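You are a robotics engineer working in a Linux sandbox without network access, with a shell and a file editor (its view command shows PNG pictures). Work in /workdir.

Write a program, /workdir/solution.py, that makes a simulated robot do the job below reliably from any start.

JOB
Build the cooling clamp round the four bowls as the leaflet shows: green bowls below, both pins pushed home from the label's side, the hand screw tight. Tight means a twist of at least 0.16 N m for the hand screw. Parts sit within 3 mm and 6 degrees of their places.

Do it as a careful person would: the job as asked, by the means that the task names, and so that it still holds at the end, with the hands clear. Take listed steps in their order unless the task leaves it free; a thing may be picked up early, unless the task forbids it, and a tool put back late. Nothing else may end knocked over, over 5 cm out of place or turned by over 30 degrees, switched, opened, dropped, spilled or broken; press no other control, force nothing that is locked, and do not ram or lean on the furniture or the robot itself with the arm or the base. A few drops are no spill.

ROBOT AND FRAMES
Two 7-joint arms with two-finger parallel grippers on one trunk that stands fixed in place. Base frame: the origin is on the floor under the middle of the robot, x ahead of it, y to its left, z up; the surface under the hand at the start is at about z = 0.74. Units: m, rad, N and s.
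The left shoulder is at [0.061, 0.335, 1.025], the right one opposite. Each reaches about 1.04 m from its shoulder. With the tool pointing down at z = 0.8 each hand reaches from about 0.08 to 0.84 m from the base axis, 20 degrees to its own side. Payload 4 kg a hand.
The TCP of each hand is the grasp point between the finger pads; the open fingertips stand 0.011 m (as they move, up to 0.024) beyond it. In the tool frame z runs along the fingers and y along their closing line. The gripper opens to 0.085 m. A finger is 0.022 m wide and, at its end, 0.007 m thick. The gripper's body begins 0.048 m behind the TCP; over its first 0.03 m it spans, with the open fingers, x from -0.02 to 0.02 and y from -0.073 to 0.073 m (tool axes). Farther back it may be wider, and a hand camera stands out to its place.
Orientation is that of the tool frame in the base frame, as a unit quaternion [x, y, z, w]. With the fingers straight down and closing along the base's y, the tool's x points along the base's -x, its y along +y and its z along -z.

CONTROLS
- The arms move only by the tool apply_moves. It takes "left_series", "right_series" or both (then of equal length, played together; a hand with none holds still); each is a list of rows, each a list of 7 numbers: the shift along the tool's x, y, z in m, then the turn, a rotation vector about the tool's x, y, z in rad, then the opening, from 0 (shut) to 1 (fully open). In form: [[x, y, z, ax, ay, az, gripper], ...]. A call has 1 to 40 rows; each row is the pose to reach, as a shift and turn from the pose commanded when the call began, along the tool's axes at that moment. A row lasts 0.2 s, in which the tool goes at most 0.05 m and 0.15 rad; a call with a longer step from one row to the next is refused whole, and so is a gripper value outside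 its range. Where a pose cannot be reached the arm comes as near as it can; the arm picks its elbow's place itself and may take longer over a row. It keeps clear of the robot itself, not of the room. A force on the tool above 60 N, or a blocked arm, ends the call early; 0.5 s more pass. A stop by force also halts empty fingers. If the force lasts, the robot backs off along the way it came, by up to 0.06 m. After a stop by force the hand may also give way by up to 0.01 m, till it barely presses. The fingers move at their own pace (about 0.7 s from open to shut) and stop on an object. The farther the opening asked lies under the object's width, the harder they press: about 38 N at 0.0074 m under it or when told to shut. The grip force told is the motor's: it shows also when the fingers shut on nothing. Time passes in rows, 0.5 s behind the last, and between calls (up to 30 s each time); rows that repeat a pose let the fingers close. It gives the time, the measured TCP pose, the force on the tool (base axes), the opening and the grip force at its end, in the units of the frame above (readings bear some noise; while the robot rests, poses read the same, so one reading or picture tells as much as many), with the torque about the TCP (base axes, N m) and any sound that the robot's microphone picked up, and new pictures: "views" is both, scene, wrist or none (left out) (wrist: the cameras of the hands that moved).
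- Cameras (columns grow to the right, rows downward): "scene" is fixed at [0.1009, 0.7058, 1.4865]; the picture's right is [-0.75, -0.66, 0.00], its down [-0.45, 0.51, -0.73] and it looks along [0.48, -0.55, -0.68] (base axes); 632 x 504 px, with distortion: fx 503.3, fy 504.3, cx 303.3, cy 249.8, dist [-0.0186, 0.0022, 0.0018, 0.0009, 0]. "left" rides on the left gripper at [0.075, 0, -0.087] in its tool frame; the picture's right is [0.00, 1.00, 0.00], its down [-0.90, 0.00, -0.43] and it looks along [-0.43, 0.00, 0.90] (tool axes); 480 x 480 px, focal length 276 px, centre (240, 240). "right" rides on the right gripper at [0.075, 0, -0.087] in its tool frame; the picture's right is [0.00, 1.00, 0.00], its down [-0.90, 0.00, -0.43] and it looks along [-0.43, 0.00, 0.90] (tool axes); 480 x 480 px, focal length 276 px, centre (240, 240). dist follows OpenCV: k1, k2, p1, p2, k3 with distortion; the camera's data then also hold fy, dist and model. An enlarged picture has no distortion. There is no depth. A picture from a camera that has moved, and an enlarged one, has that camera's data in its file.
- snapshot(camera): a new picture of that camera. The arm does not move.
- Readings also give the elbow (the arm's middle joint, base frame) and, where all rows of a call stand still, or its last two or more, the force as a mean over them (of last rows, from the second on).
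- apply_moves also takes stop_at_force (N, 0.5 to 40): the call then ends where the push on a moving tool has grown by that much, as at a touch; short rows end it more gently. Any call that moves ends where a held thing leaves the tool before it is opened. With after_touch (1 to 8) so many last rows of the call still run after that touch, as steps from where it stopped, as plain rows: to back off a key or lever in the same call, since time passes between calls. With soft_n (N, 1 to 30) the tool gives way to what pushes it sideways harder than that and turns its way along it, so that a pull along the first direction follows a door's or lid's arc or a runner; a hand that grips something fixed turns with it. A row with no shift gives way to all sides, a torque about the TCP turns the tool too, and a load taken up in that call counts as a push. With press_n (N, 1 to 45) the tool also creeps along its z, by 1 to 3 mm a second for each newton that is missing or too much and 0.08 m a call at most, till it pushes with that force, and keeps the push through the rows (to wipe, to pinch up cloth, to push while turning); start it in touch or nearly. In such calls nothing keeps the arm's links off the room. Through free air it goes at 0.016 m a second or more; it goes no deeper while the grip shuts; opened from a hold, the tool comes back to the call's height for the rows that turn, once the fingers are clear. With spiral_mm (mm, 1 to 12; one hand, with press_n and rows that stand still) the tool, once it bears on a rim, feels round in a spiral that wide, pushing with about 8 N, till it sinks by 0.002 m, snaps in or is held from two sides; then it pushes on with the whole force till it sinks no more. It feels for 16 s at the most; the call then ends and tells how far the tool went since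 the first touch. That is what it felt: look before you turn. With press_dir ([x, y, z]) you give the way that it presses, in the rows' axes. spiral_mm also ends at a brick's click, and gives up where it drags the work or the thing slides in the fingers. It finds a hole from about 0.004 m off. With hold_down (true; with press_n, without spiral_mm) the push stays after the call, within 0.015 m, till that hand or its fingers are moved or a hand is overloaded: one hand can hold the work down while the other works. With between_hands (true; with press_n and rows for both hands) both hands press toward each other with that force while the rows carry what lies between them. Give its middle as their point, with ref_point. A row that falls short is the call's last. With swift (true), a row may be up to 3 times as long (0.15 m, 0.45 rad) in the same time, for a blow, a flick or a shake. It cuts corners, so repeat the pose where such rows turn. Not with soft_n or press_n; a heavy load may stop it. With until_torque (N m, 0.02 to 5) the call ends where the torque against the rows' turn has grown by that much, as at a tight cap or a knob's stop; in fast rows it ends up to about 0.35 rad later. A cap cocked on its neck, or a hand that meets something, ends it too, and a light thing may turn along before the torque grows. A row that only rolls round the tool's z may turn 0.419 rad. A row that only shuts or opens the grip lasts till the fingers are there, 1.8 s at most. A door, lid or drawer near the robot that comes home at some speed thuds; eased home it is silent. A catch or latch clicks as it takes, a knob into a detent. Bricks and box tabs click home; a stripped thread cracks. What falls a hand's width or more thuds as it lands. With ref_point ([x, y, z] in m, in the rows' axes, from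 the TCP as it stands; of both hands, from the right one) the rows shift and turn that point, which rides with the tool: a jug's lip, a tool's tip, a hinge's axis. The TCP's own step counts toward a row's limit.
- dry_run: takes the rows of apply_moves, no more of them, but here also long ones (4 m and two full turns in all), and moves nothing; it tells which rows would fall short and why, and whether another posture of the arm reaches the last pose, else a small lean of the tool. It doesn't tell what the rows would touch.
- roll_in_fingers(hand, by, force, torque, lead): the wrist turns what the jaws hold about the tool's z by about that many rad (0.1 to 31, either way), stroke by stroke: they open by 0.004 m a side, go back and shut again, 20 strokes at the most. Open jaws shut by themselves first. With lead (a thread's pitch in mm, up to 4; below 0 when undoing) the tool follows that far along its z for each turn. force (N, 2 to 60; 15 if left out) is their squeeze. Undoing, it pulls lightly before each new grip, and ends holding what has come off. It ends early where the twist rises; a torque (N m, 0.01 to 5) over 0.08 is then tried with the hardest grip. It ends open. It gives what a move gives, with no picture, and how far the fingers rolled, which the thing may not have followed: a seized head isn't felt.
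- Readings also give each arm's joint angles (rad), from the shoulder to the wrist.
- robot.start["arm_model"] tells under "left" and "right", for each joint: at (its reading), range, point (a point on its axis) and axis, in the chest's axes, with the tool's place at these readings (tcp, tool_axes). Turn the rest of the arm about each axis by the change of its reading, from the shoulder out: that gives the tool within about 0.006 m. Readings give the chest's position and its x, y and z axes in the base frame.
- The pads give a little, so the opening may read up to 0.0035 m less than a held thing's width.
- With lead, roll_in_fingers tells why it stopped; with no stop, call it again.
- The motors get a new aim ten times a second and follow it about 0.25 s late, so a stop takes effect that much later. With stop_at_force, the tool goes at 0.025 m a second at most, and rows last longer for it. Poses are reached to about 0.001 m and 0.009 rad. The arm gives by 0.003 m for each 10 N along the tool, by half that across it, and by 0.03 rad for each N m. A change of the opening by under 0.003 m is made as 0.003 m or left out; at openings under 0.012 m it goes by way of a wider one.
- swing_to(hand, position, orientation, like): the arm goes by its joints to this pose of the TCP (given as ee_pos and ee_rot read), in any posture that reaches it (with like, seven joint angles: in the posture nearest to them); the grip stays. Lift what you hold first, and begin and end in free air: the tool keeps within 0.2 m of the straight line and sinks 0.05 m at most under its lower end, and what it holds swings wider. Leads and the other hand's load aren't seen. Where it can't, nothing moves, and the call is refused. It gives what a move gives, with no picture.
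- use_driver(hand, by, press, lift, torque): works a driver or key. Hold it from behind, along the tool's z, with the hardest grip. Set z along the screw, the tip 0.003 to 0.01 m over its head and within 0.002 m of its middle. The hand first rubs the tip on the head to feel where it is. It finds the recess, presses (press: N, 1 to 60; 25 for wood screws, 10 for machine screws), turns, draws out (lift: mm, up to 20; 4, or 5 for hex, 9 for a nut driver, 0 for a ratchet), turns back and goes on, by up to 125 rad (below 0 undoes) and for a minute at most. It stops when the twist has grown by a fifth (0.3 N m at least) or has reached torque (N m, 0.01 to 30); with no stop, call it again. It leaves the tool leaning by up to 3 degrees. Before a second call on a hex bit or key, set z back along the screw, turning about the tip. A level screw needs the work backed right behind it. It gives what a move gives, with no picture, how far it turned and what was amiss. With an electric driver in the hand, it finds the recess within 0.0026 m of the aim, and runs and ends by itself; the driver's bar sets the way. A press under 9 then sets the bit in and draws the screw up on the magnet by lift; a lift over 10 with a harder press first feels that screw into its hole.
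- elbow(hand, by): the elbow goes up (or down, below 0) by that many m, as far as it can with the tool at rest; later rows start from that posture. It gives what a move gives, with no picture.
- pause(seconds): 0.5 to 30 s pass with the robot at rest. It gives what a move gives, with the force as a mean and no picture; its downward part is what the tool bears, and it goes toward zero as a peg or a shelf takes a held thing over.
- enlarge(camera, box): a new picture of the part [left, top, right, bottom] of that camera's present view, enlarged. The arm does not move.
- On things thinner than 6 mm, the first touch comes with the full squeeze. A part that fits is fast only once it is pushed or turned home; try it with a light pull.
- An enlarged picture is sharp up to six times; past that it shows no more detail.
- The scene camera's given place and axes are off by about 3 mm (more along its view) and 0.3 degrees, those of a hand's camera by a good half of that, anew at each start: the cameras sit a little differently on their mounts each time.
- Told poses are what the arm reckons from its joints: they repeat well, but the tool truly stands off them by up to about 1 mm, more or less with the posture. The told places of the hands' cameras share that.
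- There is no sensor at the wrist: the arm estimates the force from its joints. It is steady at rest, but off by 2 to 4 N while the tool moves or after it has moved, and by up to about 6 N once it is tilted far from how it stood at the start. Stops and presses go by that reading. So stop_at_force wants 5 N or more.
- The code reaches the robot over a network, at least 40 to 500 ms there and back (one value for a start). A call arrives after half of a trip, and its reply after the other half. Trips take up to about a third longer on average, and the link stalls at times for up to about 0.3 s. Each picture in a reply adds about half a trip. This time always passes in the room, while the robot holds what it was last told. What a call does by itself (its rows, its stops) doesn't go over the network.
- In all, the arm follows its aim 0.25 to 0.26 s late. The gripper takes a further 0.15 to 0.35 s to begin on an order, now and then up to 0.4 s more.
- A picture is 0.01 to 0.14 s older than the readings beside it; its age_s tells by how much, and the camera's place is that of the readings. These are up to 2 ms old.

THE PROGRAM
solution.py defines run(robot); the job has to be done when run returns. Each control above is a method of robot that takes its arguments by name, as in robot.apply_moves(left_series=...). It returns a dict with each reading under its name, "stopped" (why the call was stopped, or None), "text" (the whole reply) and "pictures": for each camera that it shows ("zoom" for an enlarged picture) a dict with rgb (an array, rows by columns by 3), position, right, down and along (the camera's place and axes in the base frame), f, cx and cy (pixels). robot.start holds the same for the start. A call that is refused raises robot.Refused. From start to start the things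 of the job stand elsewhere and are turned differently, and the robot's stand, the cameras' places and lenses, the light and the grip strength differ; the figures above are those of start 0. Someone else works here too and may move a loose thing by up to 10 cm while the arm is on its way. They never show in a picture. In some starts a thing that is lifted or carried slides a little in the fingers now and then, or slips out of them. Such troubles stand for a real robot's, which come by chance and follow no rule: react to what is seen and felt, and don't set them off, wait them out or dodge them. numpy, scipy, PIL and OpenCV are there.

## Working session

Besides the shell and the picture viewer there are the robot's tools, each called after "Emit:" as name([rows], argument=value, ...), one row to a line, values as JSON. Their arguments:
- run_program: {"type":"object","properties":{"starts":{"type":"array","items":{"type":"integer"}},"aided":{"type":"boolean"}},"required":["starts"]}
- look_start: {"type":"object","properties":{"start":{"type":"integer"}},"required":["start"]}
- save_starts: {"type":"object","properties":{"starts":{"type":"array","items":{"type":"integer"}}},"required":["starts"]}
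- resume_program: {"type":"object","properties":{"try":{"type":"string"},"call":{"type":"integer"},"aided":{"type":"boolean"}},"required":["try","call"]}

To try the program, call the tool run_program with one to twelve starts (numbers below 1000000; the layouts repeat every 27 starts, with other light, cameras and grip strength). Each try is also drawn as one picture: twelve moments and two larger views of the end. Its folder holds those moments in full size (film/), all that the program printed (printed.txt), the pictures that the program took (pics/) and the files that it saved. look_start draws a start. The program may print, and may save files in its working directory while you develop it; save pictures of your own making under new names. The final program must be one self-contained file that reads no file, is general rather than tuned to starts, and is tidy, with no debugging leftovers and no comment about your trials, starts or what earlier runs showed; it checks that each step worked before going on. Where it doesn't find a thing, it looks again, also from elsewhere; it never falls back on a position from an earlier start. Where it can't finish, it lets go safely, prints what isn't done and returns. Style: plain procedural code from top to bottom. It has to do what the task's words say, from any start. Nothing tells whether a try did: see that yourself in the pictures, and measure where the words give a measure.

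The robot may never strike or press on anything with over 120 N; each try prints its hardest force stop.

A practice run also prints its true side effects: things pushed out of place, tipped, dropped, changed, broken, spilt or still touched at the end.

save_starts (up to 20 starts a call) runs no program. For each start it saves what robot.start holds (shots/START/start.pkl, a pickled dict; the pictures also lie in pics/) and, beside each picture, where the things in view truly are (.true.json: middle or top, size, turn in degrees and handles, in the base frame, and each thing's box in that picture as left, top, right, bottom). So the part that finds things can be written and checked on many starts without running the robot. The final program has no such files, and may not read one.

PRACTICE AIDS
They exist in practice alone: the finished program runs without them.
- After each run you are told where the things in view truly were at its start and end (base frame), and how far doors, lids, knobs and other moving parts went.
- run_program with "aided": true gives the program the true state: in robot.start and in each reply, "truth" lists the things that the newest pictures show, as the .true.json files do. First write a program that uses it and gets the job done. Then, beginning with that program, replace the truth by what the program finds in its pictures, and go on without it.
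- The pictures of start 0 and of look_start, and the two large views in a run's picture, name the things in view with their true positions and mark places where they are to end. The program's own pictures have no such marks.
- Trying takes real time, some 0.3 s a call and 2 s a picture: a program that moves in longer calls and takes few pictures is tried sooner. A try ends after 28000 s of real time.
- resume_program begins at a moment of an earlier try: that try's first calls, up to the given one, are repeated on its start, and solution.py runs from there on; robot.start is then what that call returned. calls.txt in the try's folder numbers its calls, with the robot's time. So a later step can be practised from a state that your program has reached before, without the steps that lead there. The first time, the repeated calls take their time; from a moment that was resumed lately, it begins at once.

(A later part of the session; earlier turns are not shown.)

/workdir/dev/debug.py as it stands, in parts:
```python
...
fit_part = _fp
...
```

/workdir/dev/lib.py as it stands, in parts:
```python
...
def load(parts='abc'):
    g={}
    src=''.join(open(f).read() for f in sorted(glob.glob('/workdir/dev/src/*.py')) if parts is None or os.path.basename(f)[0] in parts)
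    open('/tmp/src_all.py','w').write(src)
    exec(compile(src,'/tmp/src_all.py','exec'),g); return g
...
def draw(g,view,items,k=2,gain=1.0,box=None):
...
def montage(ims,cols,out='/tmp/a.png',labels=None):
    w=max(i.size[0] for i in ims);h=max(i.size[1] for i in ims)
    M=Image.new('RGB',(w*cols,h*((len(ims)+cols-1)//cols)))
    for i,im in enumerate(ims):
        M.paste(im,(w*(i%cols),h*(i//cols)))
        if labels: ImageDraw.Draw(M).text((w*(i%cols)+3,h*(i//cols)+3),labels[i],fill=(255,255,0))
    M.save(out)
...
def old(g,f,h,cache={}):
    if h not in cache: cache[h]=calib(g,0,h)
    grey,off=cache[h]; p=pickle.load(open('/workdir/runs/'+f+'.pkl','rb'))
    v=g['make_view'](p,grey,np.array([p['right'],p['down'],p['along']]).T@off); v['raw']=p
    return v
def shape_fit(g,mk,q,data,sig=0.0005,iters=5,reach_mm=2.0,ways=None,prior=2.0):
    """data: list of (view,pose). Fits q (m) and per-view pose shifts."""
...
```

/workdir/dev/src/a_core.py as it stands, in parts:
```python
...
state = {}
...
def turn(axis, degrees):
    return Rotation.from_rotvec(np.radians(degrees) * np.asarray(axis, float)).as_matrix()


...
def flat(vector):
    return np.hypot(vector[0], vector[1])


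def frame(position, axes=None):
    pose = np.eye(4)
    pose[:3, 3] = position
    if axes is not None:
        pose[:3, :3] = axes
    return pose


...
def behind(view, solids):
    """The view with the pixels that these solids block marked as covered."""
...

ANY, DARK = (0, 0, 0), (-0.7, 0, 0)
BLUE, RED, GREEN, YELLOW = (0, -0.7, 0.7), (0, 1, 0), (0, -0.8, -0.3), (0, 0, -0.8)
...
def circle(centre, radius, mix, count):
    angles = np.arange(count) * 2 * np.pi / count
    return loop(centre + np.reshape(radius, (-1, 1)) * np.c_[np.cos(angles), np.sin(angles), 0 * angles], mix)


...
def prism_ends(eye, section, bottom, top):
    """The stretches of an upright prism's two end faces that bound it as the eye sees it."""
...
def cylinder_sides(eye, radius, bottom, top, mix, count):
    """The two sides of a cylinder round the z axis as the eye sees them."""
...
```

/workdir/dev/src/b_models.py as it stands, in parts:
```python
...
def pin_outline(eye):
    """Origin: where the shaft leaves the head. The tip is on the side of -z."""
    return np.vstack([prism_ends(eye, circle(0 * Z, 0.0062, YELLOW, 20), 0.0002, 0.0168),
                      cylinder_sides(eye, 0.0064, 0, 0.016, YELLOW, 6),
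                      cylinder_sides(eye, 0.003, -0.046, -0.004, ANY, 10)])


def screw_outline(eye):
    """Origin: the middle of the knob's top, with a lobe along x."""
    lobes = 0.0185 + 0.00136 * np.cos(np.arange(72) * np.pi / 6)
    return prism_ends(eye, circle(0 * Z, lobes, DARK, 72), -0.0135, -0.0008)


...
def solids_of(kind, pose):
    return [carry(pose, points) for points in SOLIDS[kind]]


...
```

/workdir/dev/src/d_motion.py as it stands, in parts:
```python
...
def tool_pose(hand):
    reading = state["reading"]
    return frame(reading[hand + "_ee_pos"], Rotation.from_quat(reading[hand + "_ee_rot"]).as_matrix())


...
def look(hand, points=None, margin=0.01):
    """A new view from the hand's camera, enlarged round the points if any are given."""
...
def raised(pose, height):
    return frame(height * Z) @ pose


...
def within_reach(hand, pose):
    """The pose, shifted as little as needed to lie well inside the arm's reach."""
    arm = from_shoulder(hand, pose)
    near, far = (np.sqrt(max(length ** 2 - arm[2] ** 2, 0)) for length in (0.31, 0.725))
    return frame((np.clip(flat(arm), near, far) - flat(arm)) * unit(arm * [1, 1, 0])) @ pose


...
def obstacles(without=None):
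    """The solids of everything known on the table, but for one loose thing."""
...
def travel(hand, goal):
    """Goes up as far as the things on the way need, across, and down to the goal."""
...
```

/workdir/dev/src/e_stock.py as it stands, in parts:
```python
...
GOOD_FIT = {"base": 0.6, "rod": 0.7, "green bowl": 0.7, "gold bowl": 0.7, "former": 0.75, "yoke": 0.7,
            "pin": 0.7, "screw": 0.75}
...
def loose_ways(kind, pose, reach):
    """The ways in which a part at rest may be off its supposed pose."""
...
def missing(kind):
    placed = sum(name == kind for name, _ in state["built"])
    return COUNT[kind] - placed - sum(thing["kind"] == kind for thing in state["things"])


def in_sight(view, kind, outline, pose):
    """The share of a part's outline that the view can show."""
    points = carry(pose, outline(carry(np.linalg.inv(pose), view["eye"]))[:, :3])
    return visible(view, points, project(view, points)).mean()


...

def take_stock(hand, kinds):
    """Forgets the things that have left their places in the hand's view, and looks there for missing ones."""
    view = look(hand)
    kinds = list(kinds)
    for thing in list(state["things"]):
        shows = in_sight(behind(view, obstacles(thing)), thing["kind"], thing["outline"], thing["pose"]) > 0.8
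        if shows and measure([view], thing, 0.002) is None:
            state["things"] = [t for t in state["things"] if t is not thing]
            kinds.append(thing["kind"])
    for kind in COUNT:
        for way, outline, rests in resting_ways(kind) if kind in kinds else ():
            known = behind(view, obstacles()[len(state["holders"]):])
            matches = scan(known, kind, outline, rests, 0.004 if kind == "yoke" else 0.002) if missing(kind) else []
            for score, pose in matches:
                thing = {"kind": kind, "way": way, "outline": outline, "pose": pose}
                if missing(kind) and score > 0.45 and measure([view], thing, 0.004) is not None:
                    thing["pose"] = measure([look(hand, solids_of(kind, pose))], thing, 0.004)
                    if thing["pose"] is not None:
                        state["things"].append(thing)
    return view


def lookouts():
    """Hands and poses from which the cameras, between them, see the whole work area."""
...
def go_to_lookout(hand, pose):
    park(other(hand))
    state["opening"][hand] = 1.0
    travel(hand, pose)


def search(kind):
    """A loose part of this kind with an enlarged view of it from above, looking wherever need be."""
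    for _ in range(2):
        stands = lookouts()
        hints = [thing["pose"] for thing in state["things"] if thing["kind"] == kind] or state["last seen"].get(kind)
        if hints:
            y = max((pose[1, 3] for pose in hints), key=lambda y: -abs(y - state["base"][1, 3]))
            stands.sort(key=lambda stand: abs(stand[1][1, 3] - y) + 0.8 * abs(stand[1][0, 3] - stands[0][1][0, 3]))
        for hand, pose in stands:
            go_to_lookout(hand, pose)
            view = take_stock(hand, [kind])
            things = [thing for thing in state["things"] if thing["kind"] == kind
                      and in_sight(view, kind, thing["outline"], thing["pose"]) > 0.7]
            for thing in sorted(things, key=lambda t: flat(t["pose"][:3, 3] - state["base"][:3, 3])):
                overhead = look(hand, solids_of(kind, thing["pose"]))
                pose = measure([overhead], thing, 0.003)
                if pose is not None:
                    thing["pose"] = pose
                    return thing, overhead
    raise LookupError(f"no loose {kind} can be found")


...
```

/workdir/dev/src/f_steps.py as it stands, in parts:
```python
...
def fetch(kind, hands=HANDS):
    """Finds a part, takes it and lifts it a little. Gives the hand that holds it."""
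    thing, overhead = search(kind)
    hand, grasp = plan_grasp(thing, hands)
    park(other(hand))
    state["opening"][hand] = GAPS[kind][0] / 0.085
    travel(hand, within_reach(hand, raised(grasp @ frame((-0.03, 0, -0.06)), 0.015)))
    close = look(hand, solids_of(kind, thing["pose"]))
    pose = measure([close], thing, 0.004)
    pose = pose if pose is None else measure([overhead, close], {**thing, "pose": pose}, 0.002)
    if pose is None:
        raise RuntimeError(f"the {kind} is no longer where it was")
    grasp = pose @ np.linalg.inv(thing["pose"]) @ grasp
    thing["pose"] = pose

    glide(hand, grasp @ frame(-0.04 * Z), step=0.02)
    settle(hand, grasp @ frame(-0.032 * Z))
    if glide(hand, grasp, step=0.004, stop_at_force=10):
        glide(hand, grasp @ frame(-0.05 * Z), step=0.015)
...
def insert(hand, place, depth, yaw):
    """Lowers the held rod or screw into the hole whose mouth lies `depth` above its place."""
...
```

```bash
                 shoulder={hand: carry(chest, start["arm_model"][hand]["point"][1]) for hand in HANDS})
    state["last seen"] = {}
    for hand in HANDS:
        calibrate_camera(hand, start["pictures"][hand])
    for hand in HANDS:
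        if state["base"] is None:
            state["base"] = find_base(hand_view(hand, start["pictures"][hand]))
    if state["base"] is None:
        search_base()
    for hand, pose in lookouts()[:3]:
        go_to_lookout(hand, pose)
        take_stock(hand, COUNT)


STEPS = ([(f"rod {i + 1}", put_rod, i) for i in range(4)] + [(f"bowl {i + 1}", put_bowl, i) for i in range(4)]
         + [("former", put_former, 0), ("yoke", put_yoke, 0), ("right pin", put_pin, 0), ("left pin", put_pin, 1),
            ("hand screw", put_screw, 0), ("tightening", tighten_screw, 0)])


def do_step(name, step, number):
    for _ in range(4):
        try:
            return step(number)
        except RuntimeError as trouble:
            print(f"{name}: {trouble}")
            if any(state["load"].values()):
                return False
    return False


def run(robot):
    start_up(robot)
    for name, step, number in STEPS:
        if not do_step(name, step, number):
            print("not done:", name)
            break
    for hand in HANDS:
        park(hand)
E
cat > dev/debug.py <<'E'


# ===== development wrapper (not part of the final program) =====
import pickle as _pk, time as _tm, traceback as _tb, sys as _sys
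_LOG = open('log.txt', 'w'); _V = []; _N = [0]
_NAME = {'base':'clamp base','rod':'guide rod','green bowl':'green foil bowl','gold bowl':'gold foil bowl','former':'wooden former','yoke':'yoke bar','pin':'locking pin','screw':'hand screw'}
_CEN = {'base':(0,0,.053),'rod':(0,0,.0375),'green bowl':(0,0,-.0155),'gold bowl':(0,0,-.0155),'former':(0,0,-.028),'yoke':(0,0,-.007),'pin':(0,0,-.016),'screw':(0,0,-.021)}
def _f(v, k=1000, d=1): return '[' + ' '.join(f'{x*k:.{d}f}' for x in np.ravel(v)) + ']'
def _log(*a):
    print(f"{_N[0]:3d} {state.get('reading',{}).get('time',0):6.1f}", *a, file=_LOG); _LOG.flush()
def _who(n=2, d=3):
    f = _sys._getframe(n); out = []
    while f and len(out) < d:
        if not f.f_code.co_name.startswith(('_', '<')): out.append(f.f_code.co_name)
        f = f.f_back
    return '<'.join(out)
_truth = [[]]
_command = command
def _cmd(name, **a):
    r = _command(name, **a); _N[0] += 1
    if r.get('truth'): _truth[0] = r['truth']
    if name in ('snapshot', 'enlarge'): return r
    extra = [l for l in r['text'].split('\n') if l and not l.startswith(('left_','right_','chest','time','truth','every row'))]
    if name == 'dry_run':
        if extra: _log('dry', extra)
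        return r
    h = a.get('hand') or ('left' if 'left_series' in a else 'right')
    t = tool_pose(h)
    _log(h[0].upper(), _who(), len(a.get(h+'_series', ())), _f(t[:3,3]), 'yaw %.0f' % lean_and_yaw(h, t)[1], 'F', _f(force_on(h),1), 'gap %.1f/%.0f' % (finger_gap(h)*1000, r[h+'_grip_force']), ('!! %s' % extra) if extra else '')
    return r
command = _cmd
_hand_view = hand_view
def _hv(hand, picture):
    v = _hand_view(hand, picture); v['id'] = len(_V); v['truth'] = _truth[0]
    _V.append(dict(picture={k: (cv2.imencode('.png', x)[1] if k == 'rgb' else x) for k, x in picture.items()}, hand=hand, tool=tool_pose(hand), gap=finger_gap(hand), truth=_truth[0], who=_who(2, 5), call=_N[0], fits=[],
                   state=_pk.loads(_pk.dumps({k: ([{a: (b.__name__ if callable(b) else b) for a, b in t.items() if a != 'views'} for t in x] if k == 'things' else x) for k, x in state.items() if k not in ('robot', 'reading')}))))
    return v
hand_view = _hv
_fit_part = fit_part
def _fp(views, kind, pose, ways, outline=None):
    p, s = _fit_part(views, kind, pose, ways, outline)
    c = carry(p, _CEN[kind]); T = [t for t in views[-1].get('truth') or [] if t['name'] == _NAME[kind]]
    e = ''
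    if T:
        t = min(T, key=lambda t: np.linalg.norm(c - t['centre'])); e = f"err {_f(c - t['centre'])} truth {_f(t['centre'],1000,0)} y{t['yaw']:.0f} t{t['tilt']}"
    who = _who(2, 4)
    if not (who.startswith('measure<take_stock') and views[-1]['f'] < 280 and s > GOOD_FIT[kind]):
        _log('   fit', kind, who, 'v', [v.get('id') for v in views], 'sup %.2f' % s, 'moved', _f(p[:3,3] - pose[:3,3]), '%.1fdeg' % np.degrees(Rotation.from_matrix(p[:3,:3] @ pose[:3,:3].T).magnitude()), 'tilt %.1f' % tilt(p), e)
    for v in views:
        if 'id' in v: _V[v['id']]['fits'].append((kind, (outline or LOOKS[kind][0]).__name__, pose, p, s, ways, who))
    return p, s
fit_part = _fp
_do_step = do_step
def _ds(name, *a):
    _log('=====', name); r = _do_step(name, *a); _log('===== result', name, r); return r
do_step = _ds
_print = print
def _pr(*a, **k):
    if 'file' not in k: _log('PRINT', *a)
    _print(*a, **k)
print = _pr
_run = run
def run(robot):
    t0 = _tm.time(); c0 = _tm.process_time()
    try: _run(robot)
    except Exception:
        _log(_tb.format_exc()); _print(_tb.format_exc()[-600:])
    _log('END real %.0f cpu %.0f views %d' % (_tm.time() - t0, _tm.process_time() - c0, len(_V)))
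    _pk.dump(_V, open('views.pkl', 'wb'))
E
cat > dev/build.sh <<'E'
#!/bin/bash
cd /workdir; if [ "$1" = final ]; then cat dev/src/*.py > solution.py; else cat dev/src/*.py dev/debug.py $1 > solution.py; fi; python3 -m py_compile solution.py && echo built $(wc -l < solution.py)
E
chmod +x dev/build.sh; dev/build.sh; python3 -c "
import pickle
s=pickle.load(open('shots/0/start.pkl','rb')); print(s['arm_model']['left']['point'][:3],s['arm_model']['right']['point'][:3], s['chest axes'])"
```

```text
built 1343
[[0.06, 0.33, -0.1284], [0.0607, 0.3353, 0.0], [0.1393, 0.3321, 0.1952]] [[0.06, -0.33, -0.1284], [0.0571, -0.3345, 0.0], [0.1511, -0.4025, 0.1756]] [[1.0, 0.0004, 0.0], [-0.0004, 1.0, 0.0], [0.0, 0.0, 1.0]]
```

Emit:
run_program(starts=[0], aided=true)

```text
start 0: the program ran to its end; ended at 34 s after 21 calls; force stops 0; side effects: none; picture: runs/015_start0/film.png
truly, at the start (base frame, m): guide rod middle [0.735, -0.145, 0.789], turned -90.0 degrees; guide rod middle [0.735, -0.2, 0.789], turned -90.0 degrees; guide rod middle [0.735, -0.255, 0.789], turned -90.0 degrees; guide rod middle [0.735, -0.31, 0.789], turned -90.0 degrees; green foil bowl middle [0.733, 0.433, 0.769], turned -118.0 degrees; green foil bowl middle [0.486, 0.25, 0.769], turned 102.0 degrees; gold foil bowl middle [0.702, 0.247, 0.769], turned -90.0 degrees; gold foil bowl middle [0.504, 0.447, 0.769], turned 123.0 degrees; wooden former middle [0.625, -0.22, 0.78], turned -90.0 degrees; yoke bar middle [0.71, 0.03, 0.759], turned -90.0 degrees; locking pin middle [0.519, -0.155, 0.767], turned -90.0 degrees; locking pin middle [0.519, -0.22, 0.767], turned -90.0 degrees; hand screw middle [0.505, -0.3, 0.777], turned 90.0 degrees; clamp base middle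 [0.545, 0.03, 0.815], turned -90.0 degrees; clamp parts board middle [0.62, 0.03, 0.759], turned -90.0 degrees
truly, at the end (base frame, m): guide rod middle [0.735, -0.145, 0.789], turned -90.0 degrees; guide rod middle [0.735, -0.2, 0.789], turned -90.0 degrees; guide rod middle [0.735, -0.255, 0.789], turned -90.0 degrees; guide rod middle [0.735, -0.31, 0.789], turned -90.0 degrees; green foil bowl middle [0.733, 0.433, 0.769], turned -118.0 degrees; green foil bowl middle [0.486, 0.25, 0.769], turned 102.0 degrees; gold foil bowl middle [0.702, 0.247, 0.769], turned -90.0 degrees; gold foil bowl middle [0.504, 0.447, 0.769], turned 123.0 degrees; wooden former middle [0.625, -0.22, 0.78], turned -90.0 degrees; yoke bar middle [0.71, 0.03, 0.759], turned -90.0 degrees; locking pin middle [0.519, -0.155, 0.767], turned -90.0 degrees; locking pin middle [0.519, -0.22, 0.767], turned -90.0 degrees; hand screw middle [0.505, -0.3, 0.777], turned 90.0 degrees; clamp base middle [0.545, 0.03, 0.815], turned -90.0 degrees; clamp parts board middle [0.62, 0.03, 0.759], turned -90.0 degrees
erhead = search(kind)
                      ~~~~~~^^^^^^
  File "solution.py", line 792, in search
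    stands.sort(key=lambda stand: abs(stand[1][1, 3] - y) + 0.8 * abs(stand[1][0, 3] - stands[0][1][0, 3]))
    ~~~~~~~~~~~^^^^^^^^^^^^^^^^^^^^^^^^^^^^^^^^^^^^^^^^^^^^^^^^^^^^^^^^^^^^^^^^^^^^^^^^^^^^^^^^^^^^^^^^^^^^
  File "solution.py", line 792, in <lambda>
    stands.sort(key=lambda stand: abs(stand[1][1, 3] - y) + 0.8 * abs(stand[1][0, 3] - stands[0][1][0, 3]))
                                                                                       ~~~~~~^^^
IndexError: list index out of range
```

```bash
cd /workdir; cut -c1-220 runs/015_start0/log.txt | head -70; cat > dev/views.py <<'E'
"""python3 dev/views.py run ids... [k=0.8] [cols=4] : draws saved views with their last fits"""
import sys; sys.path.insert(0,'/workdir/dev')
from lib import *
import cv2
def get(g,run):
    d=glob.glob(f'/workdir/runs/{int(run):03d}_*')[0]
    return pickle.load(open(d+'/views.pkl','rb'))
def restore(g,r):
    st=g['state']; st.clear(); st.update(pickle.loads(pickle.dumps(r['state'])))
    for t in st['things']: t['outline']=g[t['outline']]
    h=r['hand']; st['reading']={h+'_ee_pos':r['tool'][:3,3],h+'_ee_rot':g['Rotation'].from_matrix(r['tool'][:3,:3]).as_quat(),h+'_finger_gap':r['gap']}
    p=dict(r['picture']); p['rgb']=cv2.imdecode(p['rgb'],1)
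    v=g['hand_view'](h,p); v['truth']=r['truth']; return v
if __name__=='__main__':
    g=load(None); o=dict(a.split('=') for a in sys.argv[1:] if '=' in a); A=[a for a in sys.argv[1:] if '=' not in a]
    ims=[];lab=[];C={}
    for a in A[1:] if ':' not in A[0] else A:
        run,i=(a.split(':') if ':' in a else (A[0],a))
        if run not in C: C[run]=get(g,run)
        r=C[run][int(i)]; v=restore(g,r)
        fits=r['fits'] if o.get('all') else list({(f[0],tuple(np.round(f[3][:3,3]/.03))):f for f in r['fits']}.values())
        if o.get('raw'): fits=[]
        if o.get('cover'): v['colour']=v['colour']+(v['cover']>0)[...,None]*np.float32([.3,0,.5])
        ims.append(draw(g,v,[(g[f[1]],f[3],('cyan' if f[0] in('yoke',) else 'red') if f[4]>.6 else 'magenta') for f in fits if f[1] in g],k=float(o.get('k',.8))));lab.append(f"{run}:{i} {r['who'][:48]}")
    montage(ims,min(len(ims),int(o.get('cols',4))),labels=lab)
E
python3 dev/views.py 15 1 2 3 4 5 6 7 8 9 10 11 12 cover=1 k=0.7
```

```text
  0    0.0    fit base fit_base<find_base<start_up<run v [0] sup 0.95 moved [-1.6 1.9 0.6] 0.3deg tilt 0.0 
  1    6.0 L glide<travel<park 16 [519.9 409.8 1031.5] yaw 45 F [1.9 1.2 1.2] gap 85.1/0 !! ["left joints allow a turn about the tool's z of: [0.698, -6.283]"]
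  2   10.8 R glide<travel<go_to_lookout 19 [596.3 -240.1 1051.8] yaw -90 F [0.9 0.4 -1.2] gap 85.1/0 !! ["right joints allow a turn about the tool's z of: [4.712, -2.094]"]
  4   10.8    fit rod measure<take_stock<start_up<run v [2] sup 0.93 moved [-0.4 -1.4 0.4] 0.0deg tilt 0.0 err [-1.4 0.6 0.9] truth [735 -310 789] y-90 t0
  5   10.8    fit rod measure<take_stock<start_up<run v [3] sup 0.93 moved [-0.4 -0.6 0.1] 0.0deg tilt 0.0 err [-1.4 0.4 0.6] truth [735 -145 789] y-90 t0
  5   10.8    fit rod measure<take_stock<start_up<run v [1] sup 0.67 moved [-0.9 -0.6 -0.0] 0.0deg tilt 0.0 err [-1.9 0.4 0.5] truth [735 -255 789] y-90 t0
  6   10.8    fit rod measure<take_stock<start_up<run v [4] sup 0.89 moved [-0.4 0.4 0.2] 0.0deg tilt 0.0 err [-1.4 0.4 0.7] truth [735 -200 789] y-90 t0
  7   10.8    fit rod measure<take_stock<start_up<run v [5] sup 0.22 moved [0.9 -0.5 0.2] 0.0deg tilt 0.0 err [-78.1 -242.5 0.7] truth [735 -310 789] y-90 t0
  7   10.8    fit rod measure<take_stock<start_up<run v [1] sup 0.48 moved [-2.2 -2.4 -0.2] 0.0deg tilt 0.0 err [52.8 18.6 0.3] truth [735 -145 789] y-90 t0
  8   10.8    fit former measure<take_stock<start_up<run v [6] sup 1.00 moved [-0.4 0.5 1.8] 0.2deg tilt 0.2 err [-1.3 0.6 1.8] truth [625 -220 780] y-90 t0
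  9   10.8    fit pin measure<take_stock<start_up<run v [7] sup 0.79 moved [-0.9 -0.1 0.4] 0.8deg tilt 90.8 err [-1.9 -0.0 -1.4] truth [519 -220 767] y-90 t0
 10   10.8    fit pin measure<take_stock<start_up<run v [8] sup 0.83 moved [-1.0 -0.6 -0.7] 0.1deg tilt 90.0 err [-2.0 0.4 -2.7] truth [519 -155 767] y-90 t0
 11   10.8    fit screw measure<take_stock<start_up<run v [9] sup 0.72 moved [-0.2 0.2 -0.6] 0.2deg tilt 0.0 err [-1.2 0.2 -0.6] truth [505 -300 777] y90 t0
 12   23.2 L glide<travel<go_to_lookout 19 [566.8 29.9 1052.8] yaw 90 F [0.9 -1.2 -0.8] gap 85.1/0 !! ["left joints allow a turn about the tool's z of: [2.269, -4.363]"]
 13   23.2    fit rod measure<take_stock<start_up<run v [10] sup 0.41 moved [1.2 -0.8 0.0] 0.0deg tilt 0.0 err [50.2 120.2 0.5] truth [735 -145 789] y-90 t0
 14   23.2    fit rod measure<take_stock<start_up<run v [11] sup 0.39 moved [0.7 0.4 0.1] 0.0deg tilt 0.0 err [-216.3 517.4 0.6] truth [735 -145 789] y-90 t0
 14   23.2    fit rod measure<take_stock<start_up<run v [10] sup 0.57 moved [-0.3 -1.0 -0.2] 0.0deg tilt 0.0 err [-223.3 490.0 0.3] truth [735 -145 789] y-90 t0
 15   23.2    fit green bowl measure<take_stock<start_up<run v [12] sup 1.00 moved [-0.0 1.3 0.9] 0.6deg tilt 0.6 err [-2.9 0.3 0.9] truth [733 433 769] y-118 t0
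 16   23.2    fit green bowl measure<take_stock<start_up<run v [13] sup 0.96 moved [-2.8 2.2 -0.6] 0.5deg tilt 0.5 err [-2.8 0.3 -0.6] truth [486 250 769] y102 t0
 17   23.2    fit gold bowl measure<take_stock<start_up<run v [14] sup 0.95 moved [-0.8 4.8 1.2] 0.5deg tilt 0.5 err [-2.9 -2.2 1.2] truth [504 447 769] y123 t0
 18   23.2    fit gold bowl measure<take_stock<start_up<run v [15] sup 0.98 moved [2.7 1.5 2.8] 0.6deg tilt 0.6 err [-3.4 -1.4 2.8] truth [702 247 769] y-90 t0
 19   23.2    fit yoke measure<take_stock<start_up<run v [16] sup 1.00 moved [0.0 -1.2 0.5] 0.1deg tilt 0.0 err [-2.0 0.8 0.5] truth [710 30 759] y-90 t0
 20   33.8 L glide<travel<go_to_lookout 18 [597.1 369.9 1051.2] yaw 90 F [1.8 0.9 0.1] gap 85.1/0 !! ["left joints allow a turn about the tool's z of: [1.745, -5.236]"]
 21   33.8    fit rod measure<take_stock<start_up<run v [17] sup 0.69 moved [1.0 2.7 0.0] 0.0deg tilt 0.0 err [-170.0 571.7 0.5] truth [735 -145 789] y-90 t0
 21   33.8    fit rod measure<take_stock<start_up<run v [17] sup 0.69 moved [-0.3 1.3 0.0] 0.0deg tilt 0.0 err [-199.3 542.3 0.5] truth [735 -145 789] y-90 t0
 21   33.8 ===== rod 1
 21   33.8 Traceback (most recent call last):
  File "solution.py", line 1339, in run
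    try: _run(robot)
         ~~~~^^^^^^^
  File "solution.py", line 1270, in run
    if not do_step(name, step, number):
           ~~~~~~~^^^^^^^^^^^^^^^^^^^^
  File "solution.py", line 1329, in _ds
    _log('=====', name); r = _do_step(name, *a); _log('===== result', name, r); return r
                             ~~~~~~~~^^^^^^^^^^
  File "solution.py", line 1259, in do_step
    return step(number)
  File "solution.py", line 1100, in put_rod
    hand = fetch("rod")
  File "solution.py", line 917, in fetch
    thing, overhead = search(kind)
                      ~~~~~~^^^^^^
  File "solution.py", line 792, in search
    stands.sort(key=lambda stand: abs(stand[1][1, 3] - y) + 0.8 * abs(stand[1][0, 3] - stands[0][1][0, 3]))
    ~~~~~~~~~~~^^^^^^^^^^^^^^^^^^^^^^^^^^^^^^^^^^^^^^^^^^^^^^^^^^^^^^^^^^^^^^^^^^^^^^^^^^^^^^^^^^^^^^^^^^^^
  File "solution.py", line 792, in <lambda>
    stands.sort(key=lambda stand: abs(stand[1][1, 3] - y) + 0.8 * abs(stand[1][0, 3] - stands[0][1][0, 3]))
                                                                                       ~~~~~~^^^
IndexError: list index out of range

 21   33.8 END real 62 cpu 8 views 18
```

View /tmp/a.png

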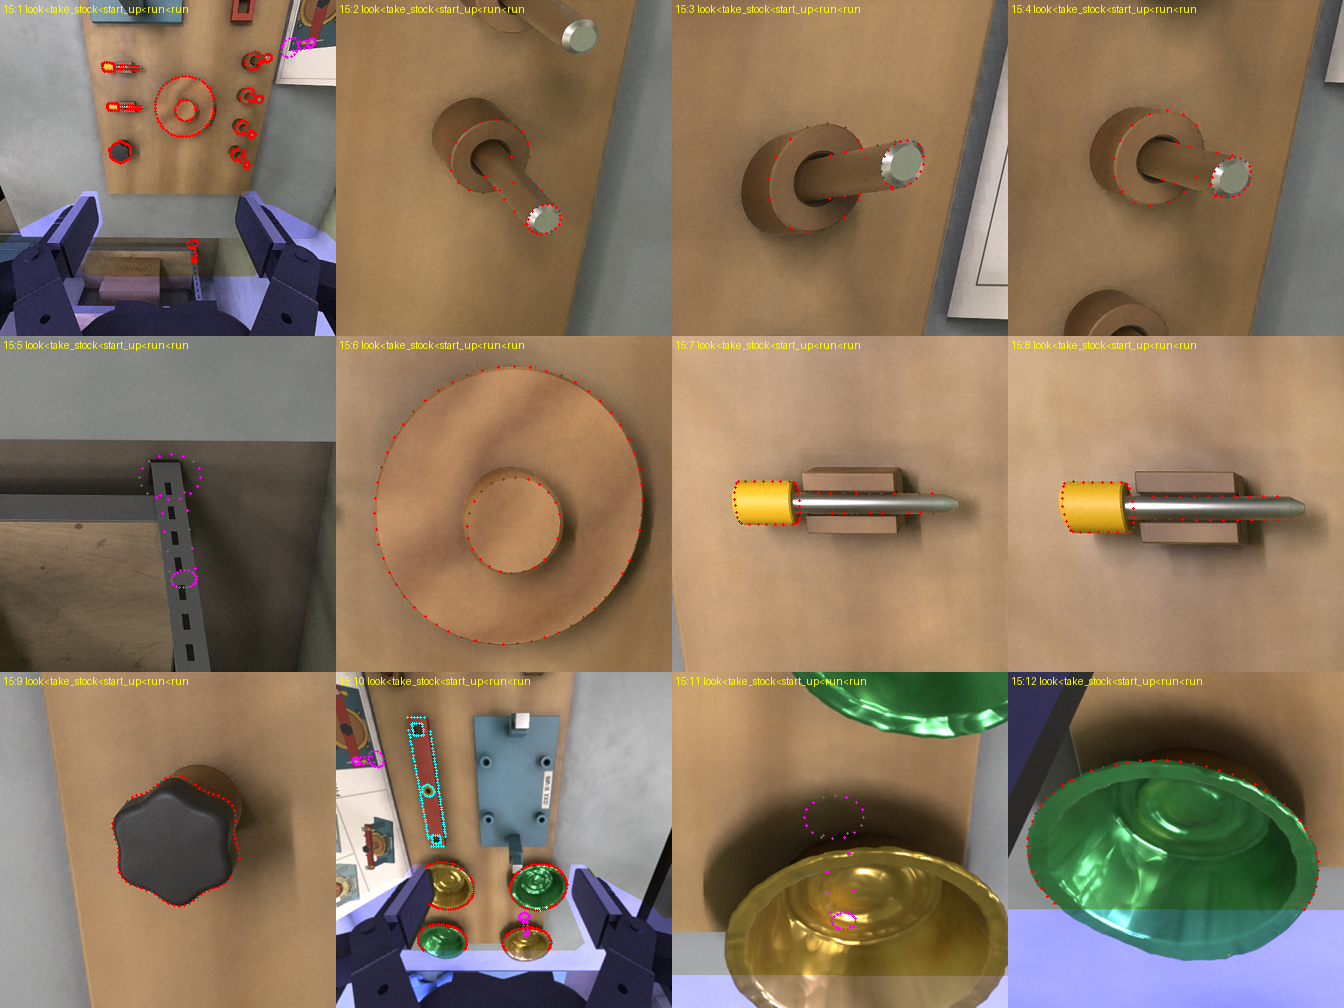

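```bash
cd /workdir; cat > /tmp/t5.py <<'E'
import sys,time,warnings; sys.path.insert(0,'/workdir/dev'); warnings.simplefilter('ignore')
from lib import *
import views as VV
g=load(None); globals().update({k:v for k,v in g.items() if not k.startswith('__')})
V=VV.get(g,15)
def screw(q):
    def o(eye):
        a=np.arange(72)*np.pi/6
        top=prism_ends(eye,circle(0*Z,0.0185+0.00136*np.cos(a),DARK,72),q[1],q[0])
        m=np.abs(top[:,2]-q[1])<1e-9
        top[m,:2]*=1+q[2]/0.0185
        return top
    return o
S=frame([.505,-.3,.798],turn(Z,90))
data=[(old(g,'004_start0/screw_top','right'),S),(old(g,'004_start0/screw_side','right'),S),(VV.restore(g,V[9]),frame([-.0012,0,0])@S)]
q,poses=shape_fit(g,screw,[-.0008,-.011,-0.0005],data)
montage([draw(g,v,[(screw(q),p,'red')],k=0.83,gain=1.5) for (v,_),p in zip(data,poses)],3)
E
python3 /tmp/t5.py
```

```text
q mm [ -1.31 -12.39  -0.18] med res 0.083
  shifts [[-0.4, 0.1, -0.4], [0.3, 0.6, 0.6], [-0.1, 0.2, -0.3]]
```

View /tmp/a.png

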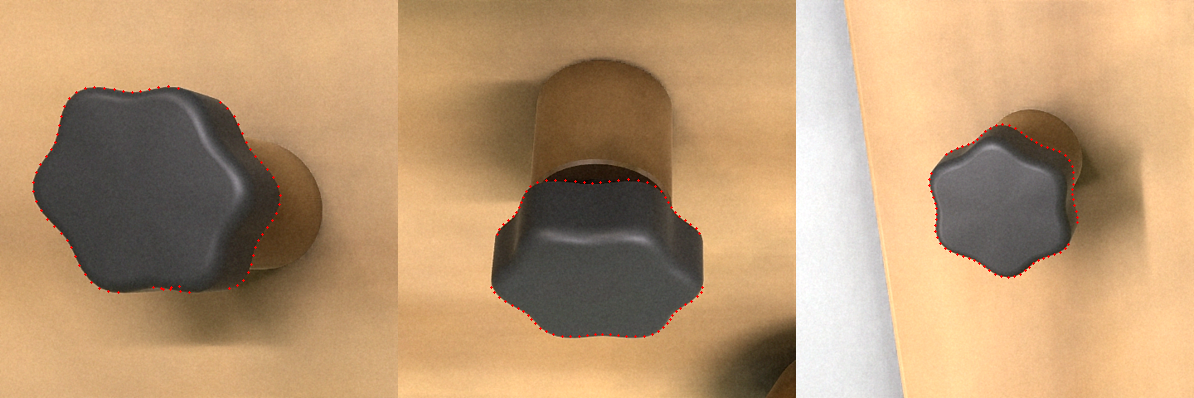

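```bash
cd /workdir; cat > dev/ed.py <<'E'
import glob
def rep(old,new,count=1):
    hits=[f for f in sorted(glob.glob('/workdir/dev/src/*.py')) if old in open(f).read()]
    assert len(hits)==1,(len(hits),old[:80])
    s=open(hits[0]).read(); assert count==0 or s.count(old)==count,(s.count(old),old[:80])
    open(hits[0],'w').write(s.replace(old,new))
def fn(name,new):
    """replace a whole top-level function"""
    import re
    hits=[f for f in sorted(glob.glob('/workdir/dev/src/*.py')) if re.search(r'^def '+name+r'\(',open(f).read(),re.M)]
    assert len(hits)==1,(name,hits)
    s=open(hits[0]).read(); a=re.search(r'^def '+name+r'\(',s,re.M).start()
    m=re.search(r'\n\n\n(?=\S)',s[a:]); b=a+m.start() if m else len(s.rstrip('\n'))
    new=new.strip('\n')
    open(hits[0],'w').write(s[:a]+new+s[b:] if new else (s[:a]+s[b+3:] if m else s[:a].rstrip('\n')+'\n'))
E
python3 - <<'E'
import sys; sys.path.insert(0,'/workdir/dev')
from ed import *
rep('circle(0 * Z, lobes, DARK, 72), -0.0135, -0.0008)','circle(0 * Z, lobes, BLACK, 72), -0.0123, -0.0013)')
rep('ANY, DARK = (0, 0, 0), (-0.7, 0, 0)','ANY, DARK, BLACK = (0, 0, 0), (-0.7, 0, 0), (-0.6, -0.5, 0.4)')
rep('''                      cylinder_sides(eye, 0.003, -0.046, -0.004, ANY, 10)])''','''                      cylinder_sides(eye, 0.003, -0.045, -0.004, ANY, 10),
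                      prism_ends(eye, circle(0 * Z, 0.0011, ANY, 10), -0.0499, -0.049)[5:]])''')
fn('measure','''
def measure(views, thing, reach, leniency=0.0, depth=None):
    """Fits a loose thing to the views. Gives its pose, or None if it isn't there."""
    kind, outline = thing["kind"], thing["outline"]
    views = [behind(view, obstacles(thing)[len(state["holders"]):]) for view in views]
    ways = loose_ways(kind, thing["pose"], reach)
    ways[2, 2] = depth or ways[2, 2]
    pose, support = fit_part(views, kind, thing["pose"], ways, outline)
    shows = in_sight(views[-1], kind, outline, pose) > 0.4
    return pose if shows and support > GOOD_FIT[kind] - leniency else None
''')
rep('''        if shows and measure([view], thing, 0.002) is None:
''','''        if shows and measure([view], thing, 0.003) is None and confirm(hand, thing) is None:
''')
rep('''                if missing(kind) and score > 0.45 and measure([view], thing, 0.004) is not None:
                    thing["pose"] = measure([look(hand, solids_of(kind, pose))], thing, 0.004)
''','''                if missing(kind) and score > 0.45 and measure([view], thing, 0.004, 0.12) is not None:
                    thing["pose"] = confirm(hand, thing)
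''')
rep('''def take_stock(hand, kinds):''','''def confirm(hand, thing):
    return measure([look(hand, solids_of(thing["kind"], thing["pose"]))], thing, 0.004)


def take_stock(hand, kinds):''')
fn('search','''
def search(kind):
    """A loose part of this kind, looking first where one was last seen and then everywhere else."""
    stands = lookouts()
    hints = [thing["pose"] for thing in state["things"] if thing["kind"] == kind] or state["last seen"].get(kind)
    if hints:
        y = min((pose[1, 3] for pose in hints), key=lambda y: abs(y - state["base"][1, 3]))
        stands = sorted(stands, key=lambda stand: abs(stand[1][1, 3] - y) + 0.8 * abs(stand[1][0, 3] - stands[0][1][0, 3]))
    for hand, pose in stands:
        go_to_lookout(hand, pose)
        view = take_stock(hand, [kind])
        things = [thing for thing in state["things"] if thing["kind"] == kind
                  and in_sight(view, kind, thing["outline"], thing["pose"]) > 0.7]
        for thing in sorted(things, key=lambda t: flat(t["pose"][:3, 3] - state["base"][:3, 3])):
            pose = confirm(hand, thing)
            if pose is not None:
                thing["pose"] = pose
                return thing
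    raise LookupError(f"no loose {kind} can be found")
''')
rep('''    thing, overhead = search(kind)''','''    thing = search(kind)''')
rep('''    travel(hand, within_reach(hand, raised(grasp @ frame((-0.03, 0, -0.06)), 0.015)))
    close = look(hand, solids_of(kind, thing["pose"]))
    pose = measure([close], thing, 0.004)
    pose = pose if pose is None else measure([overhead, close], {**thing, "pose": pose}, 0.002)
    if pose is None:''','''    aside = 0.045 * np.sign(grasp[2, 1] + 0.2 * (grasp[:3, 1] @ (tool_pose(hand) - grasp)[:3, 3]))
    views = []
    for offset in ((-0.03, aside, -0.09), (-0.03, 0, -0.06)):
        travel(hand, within_reach(hand, raised(grasp @ frame(offset), 0.015)))
        views.append(look(hand, solids_of(kind, thing["pose"]), 0.015))
    pose = measure(views[1:], thing, 0.005, 0.15)
    pose = pose if pose is None else measure(views, {**thing, "pose": pose}, 0.003, depth=0.004)
    if pose is None:''')
s=open('/workdir/dev/debug.py').read().replace("if l and not l.startswith(('left_','right_','chest','time','truth','every row'))","if l and not l.startswith(('left_','right_','chest','time','truth','every row','left joints','right joints'))")
s=s.replace("and s > GOOD_FIT[kind]):","):")
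open('/workdir/dev/debug.py','w').write(s)
E
dev/build.sh
```

```text
built 1351
```

Emit:
run_program(starts=[0], aided=true)

```text
start 0: the program ran to its end; ended at 387 s after 217 calls; force stops 0; side effects: none; picture: runs/016_start0/film.png
truly, at the start (base frame, m): guide rod middle [0.735, -0.145, 0.789], turned -90.0 degrees; guide rod middle [0.735, -0.2, 0.789], turned -90.0 degrees; guide rod middle [0.735, -0.255, 0.789], turned -90.0 degrees; guide rod middle [0.735, -0.31, 0.789], turned -90.0 degrees; green foil bowl middle [0.733, 0.433, 0.769], turned -118.0 degrees; green foil bowl middle [0.486, 0.25, 0.769], turned 102.0 degrees; gold foil bowl middle [0.702, 0.247, 0.769], turned -90.0 degrees; gold foil bowl middle [0.504, 0.447, 0.769], turned 123.0 degrees; wooden former middle [0.625, -0.22, 0.78], turned -90.0 degrees; yoke bar middle [0.71, 0.03, 0.759], turned -90.0 degrees; locking pin middle [0.519, -0.155, 0.767], turned -90.0 degrees; locking pin middle [0.519, -0.22, 0.767], turned -90.0 degrees; hand screw middle [0.505, -0.3, 0.777], turned 90.0 degrees; clamp base middle [0.545, 0.03, 0.815], turned -90.0 degrees; clamp parts board middle [0.62, 0.03, 0.759], turned -90.0 degrees
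truly, at the end (base frame, m): guide rod middle [0.596, 0.082, 0.799], turned -100.0 degrees; guide rod middle [0.493, 0.082, 0.799], turned -91.0 degrees; green foil bowl middle [0.733, 0.433, 0.769], turned -118.0 degrees; green foil bowl middle [0.546, 0.03, 0.779], turned 53.0 degrees; gold foil bowl middle [0.702, 0.247, 0.769], turned -90.0 degrees; gold foil bowl middle [0.504, 0.447, 0.769], turned 123.0 degrees; wooden former middle [0.625, -0.22, 0.78], turned -90.0 degrees; yoke bar middle [0.71, 0.03, 0.759], turned -90.0 degrees; locking pin middle [0.519, -0.155, 0.767], turned -90.0 degrees; locking pin middle [0.519, -0.22, 0.767], turned -90.0 degrees; hand screw middle [0.505, -0.3, 0.777], turned 90.0 degrees
rod 4: the rod is no longer where it was
bowl 2: the green bowl is no longer where it was
bowl 2: the green bowl is no longer where it was
bowl 2: the green bowl is no longer where it was
bowl 2: the green bowl is no longer where it was
not done: bowl 2
```

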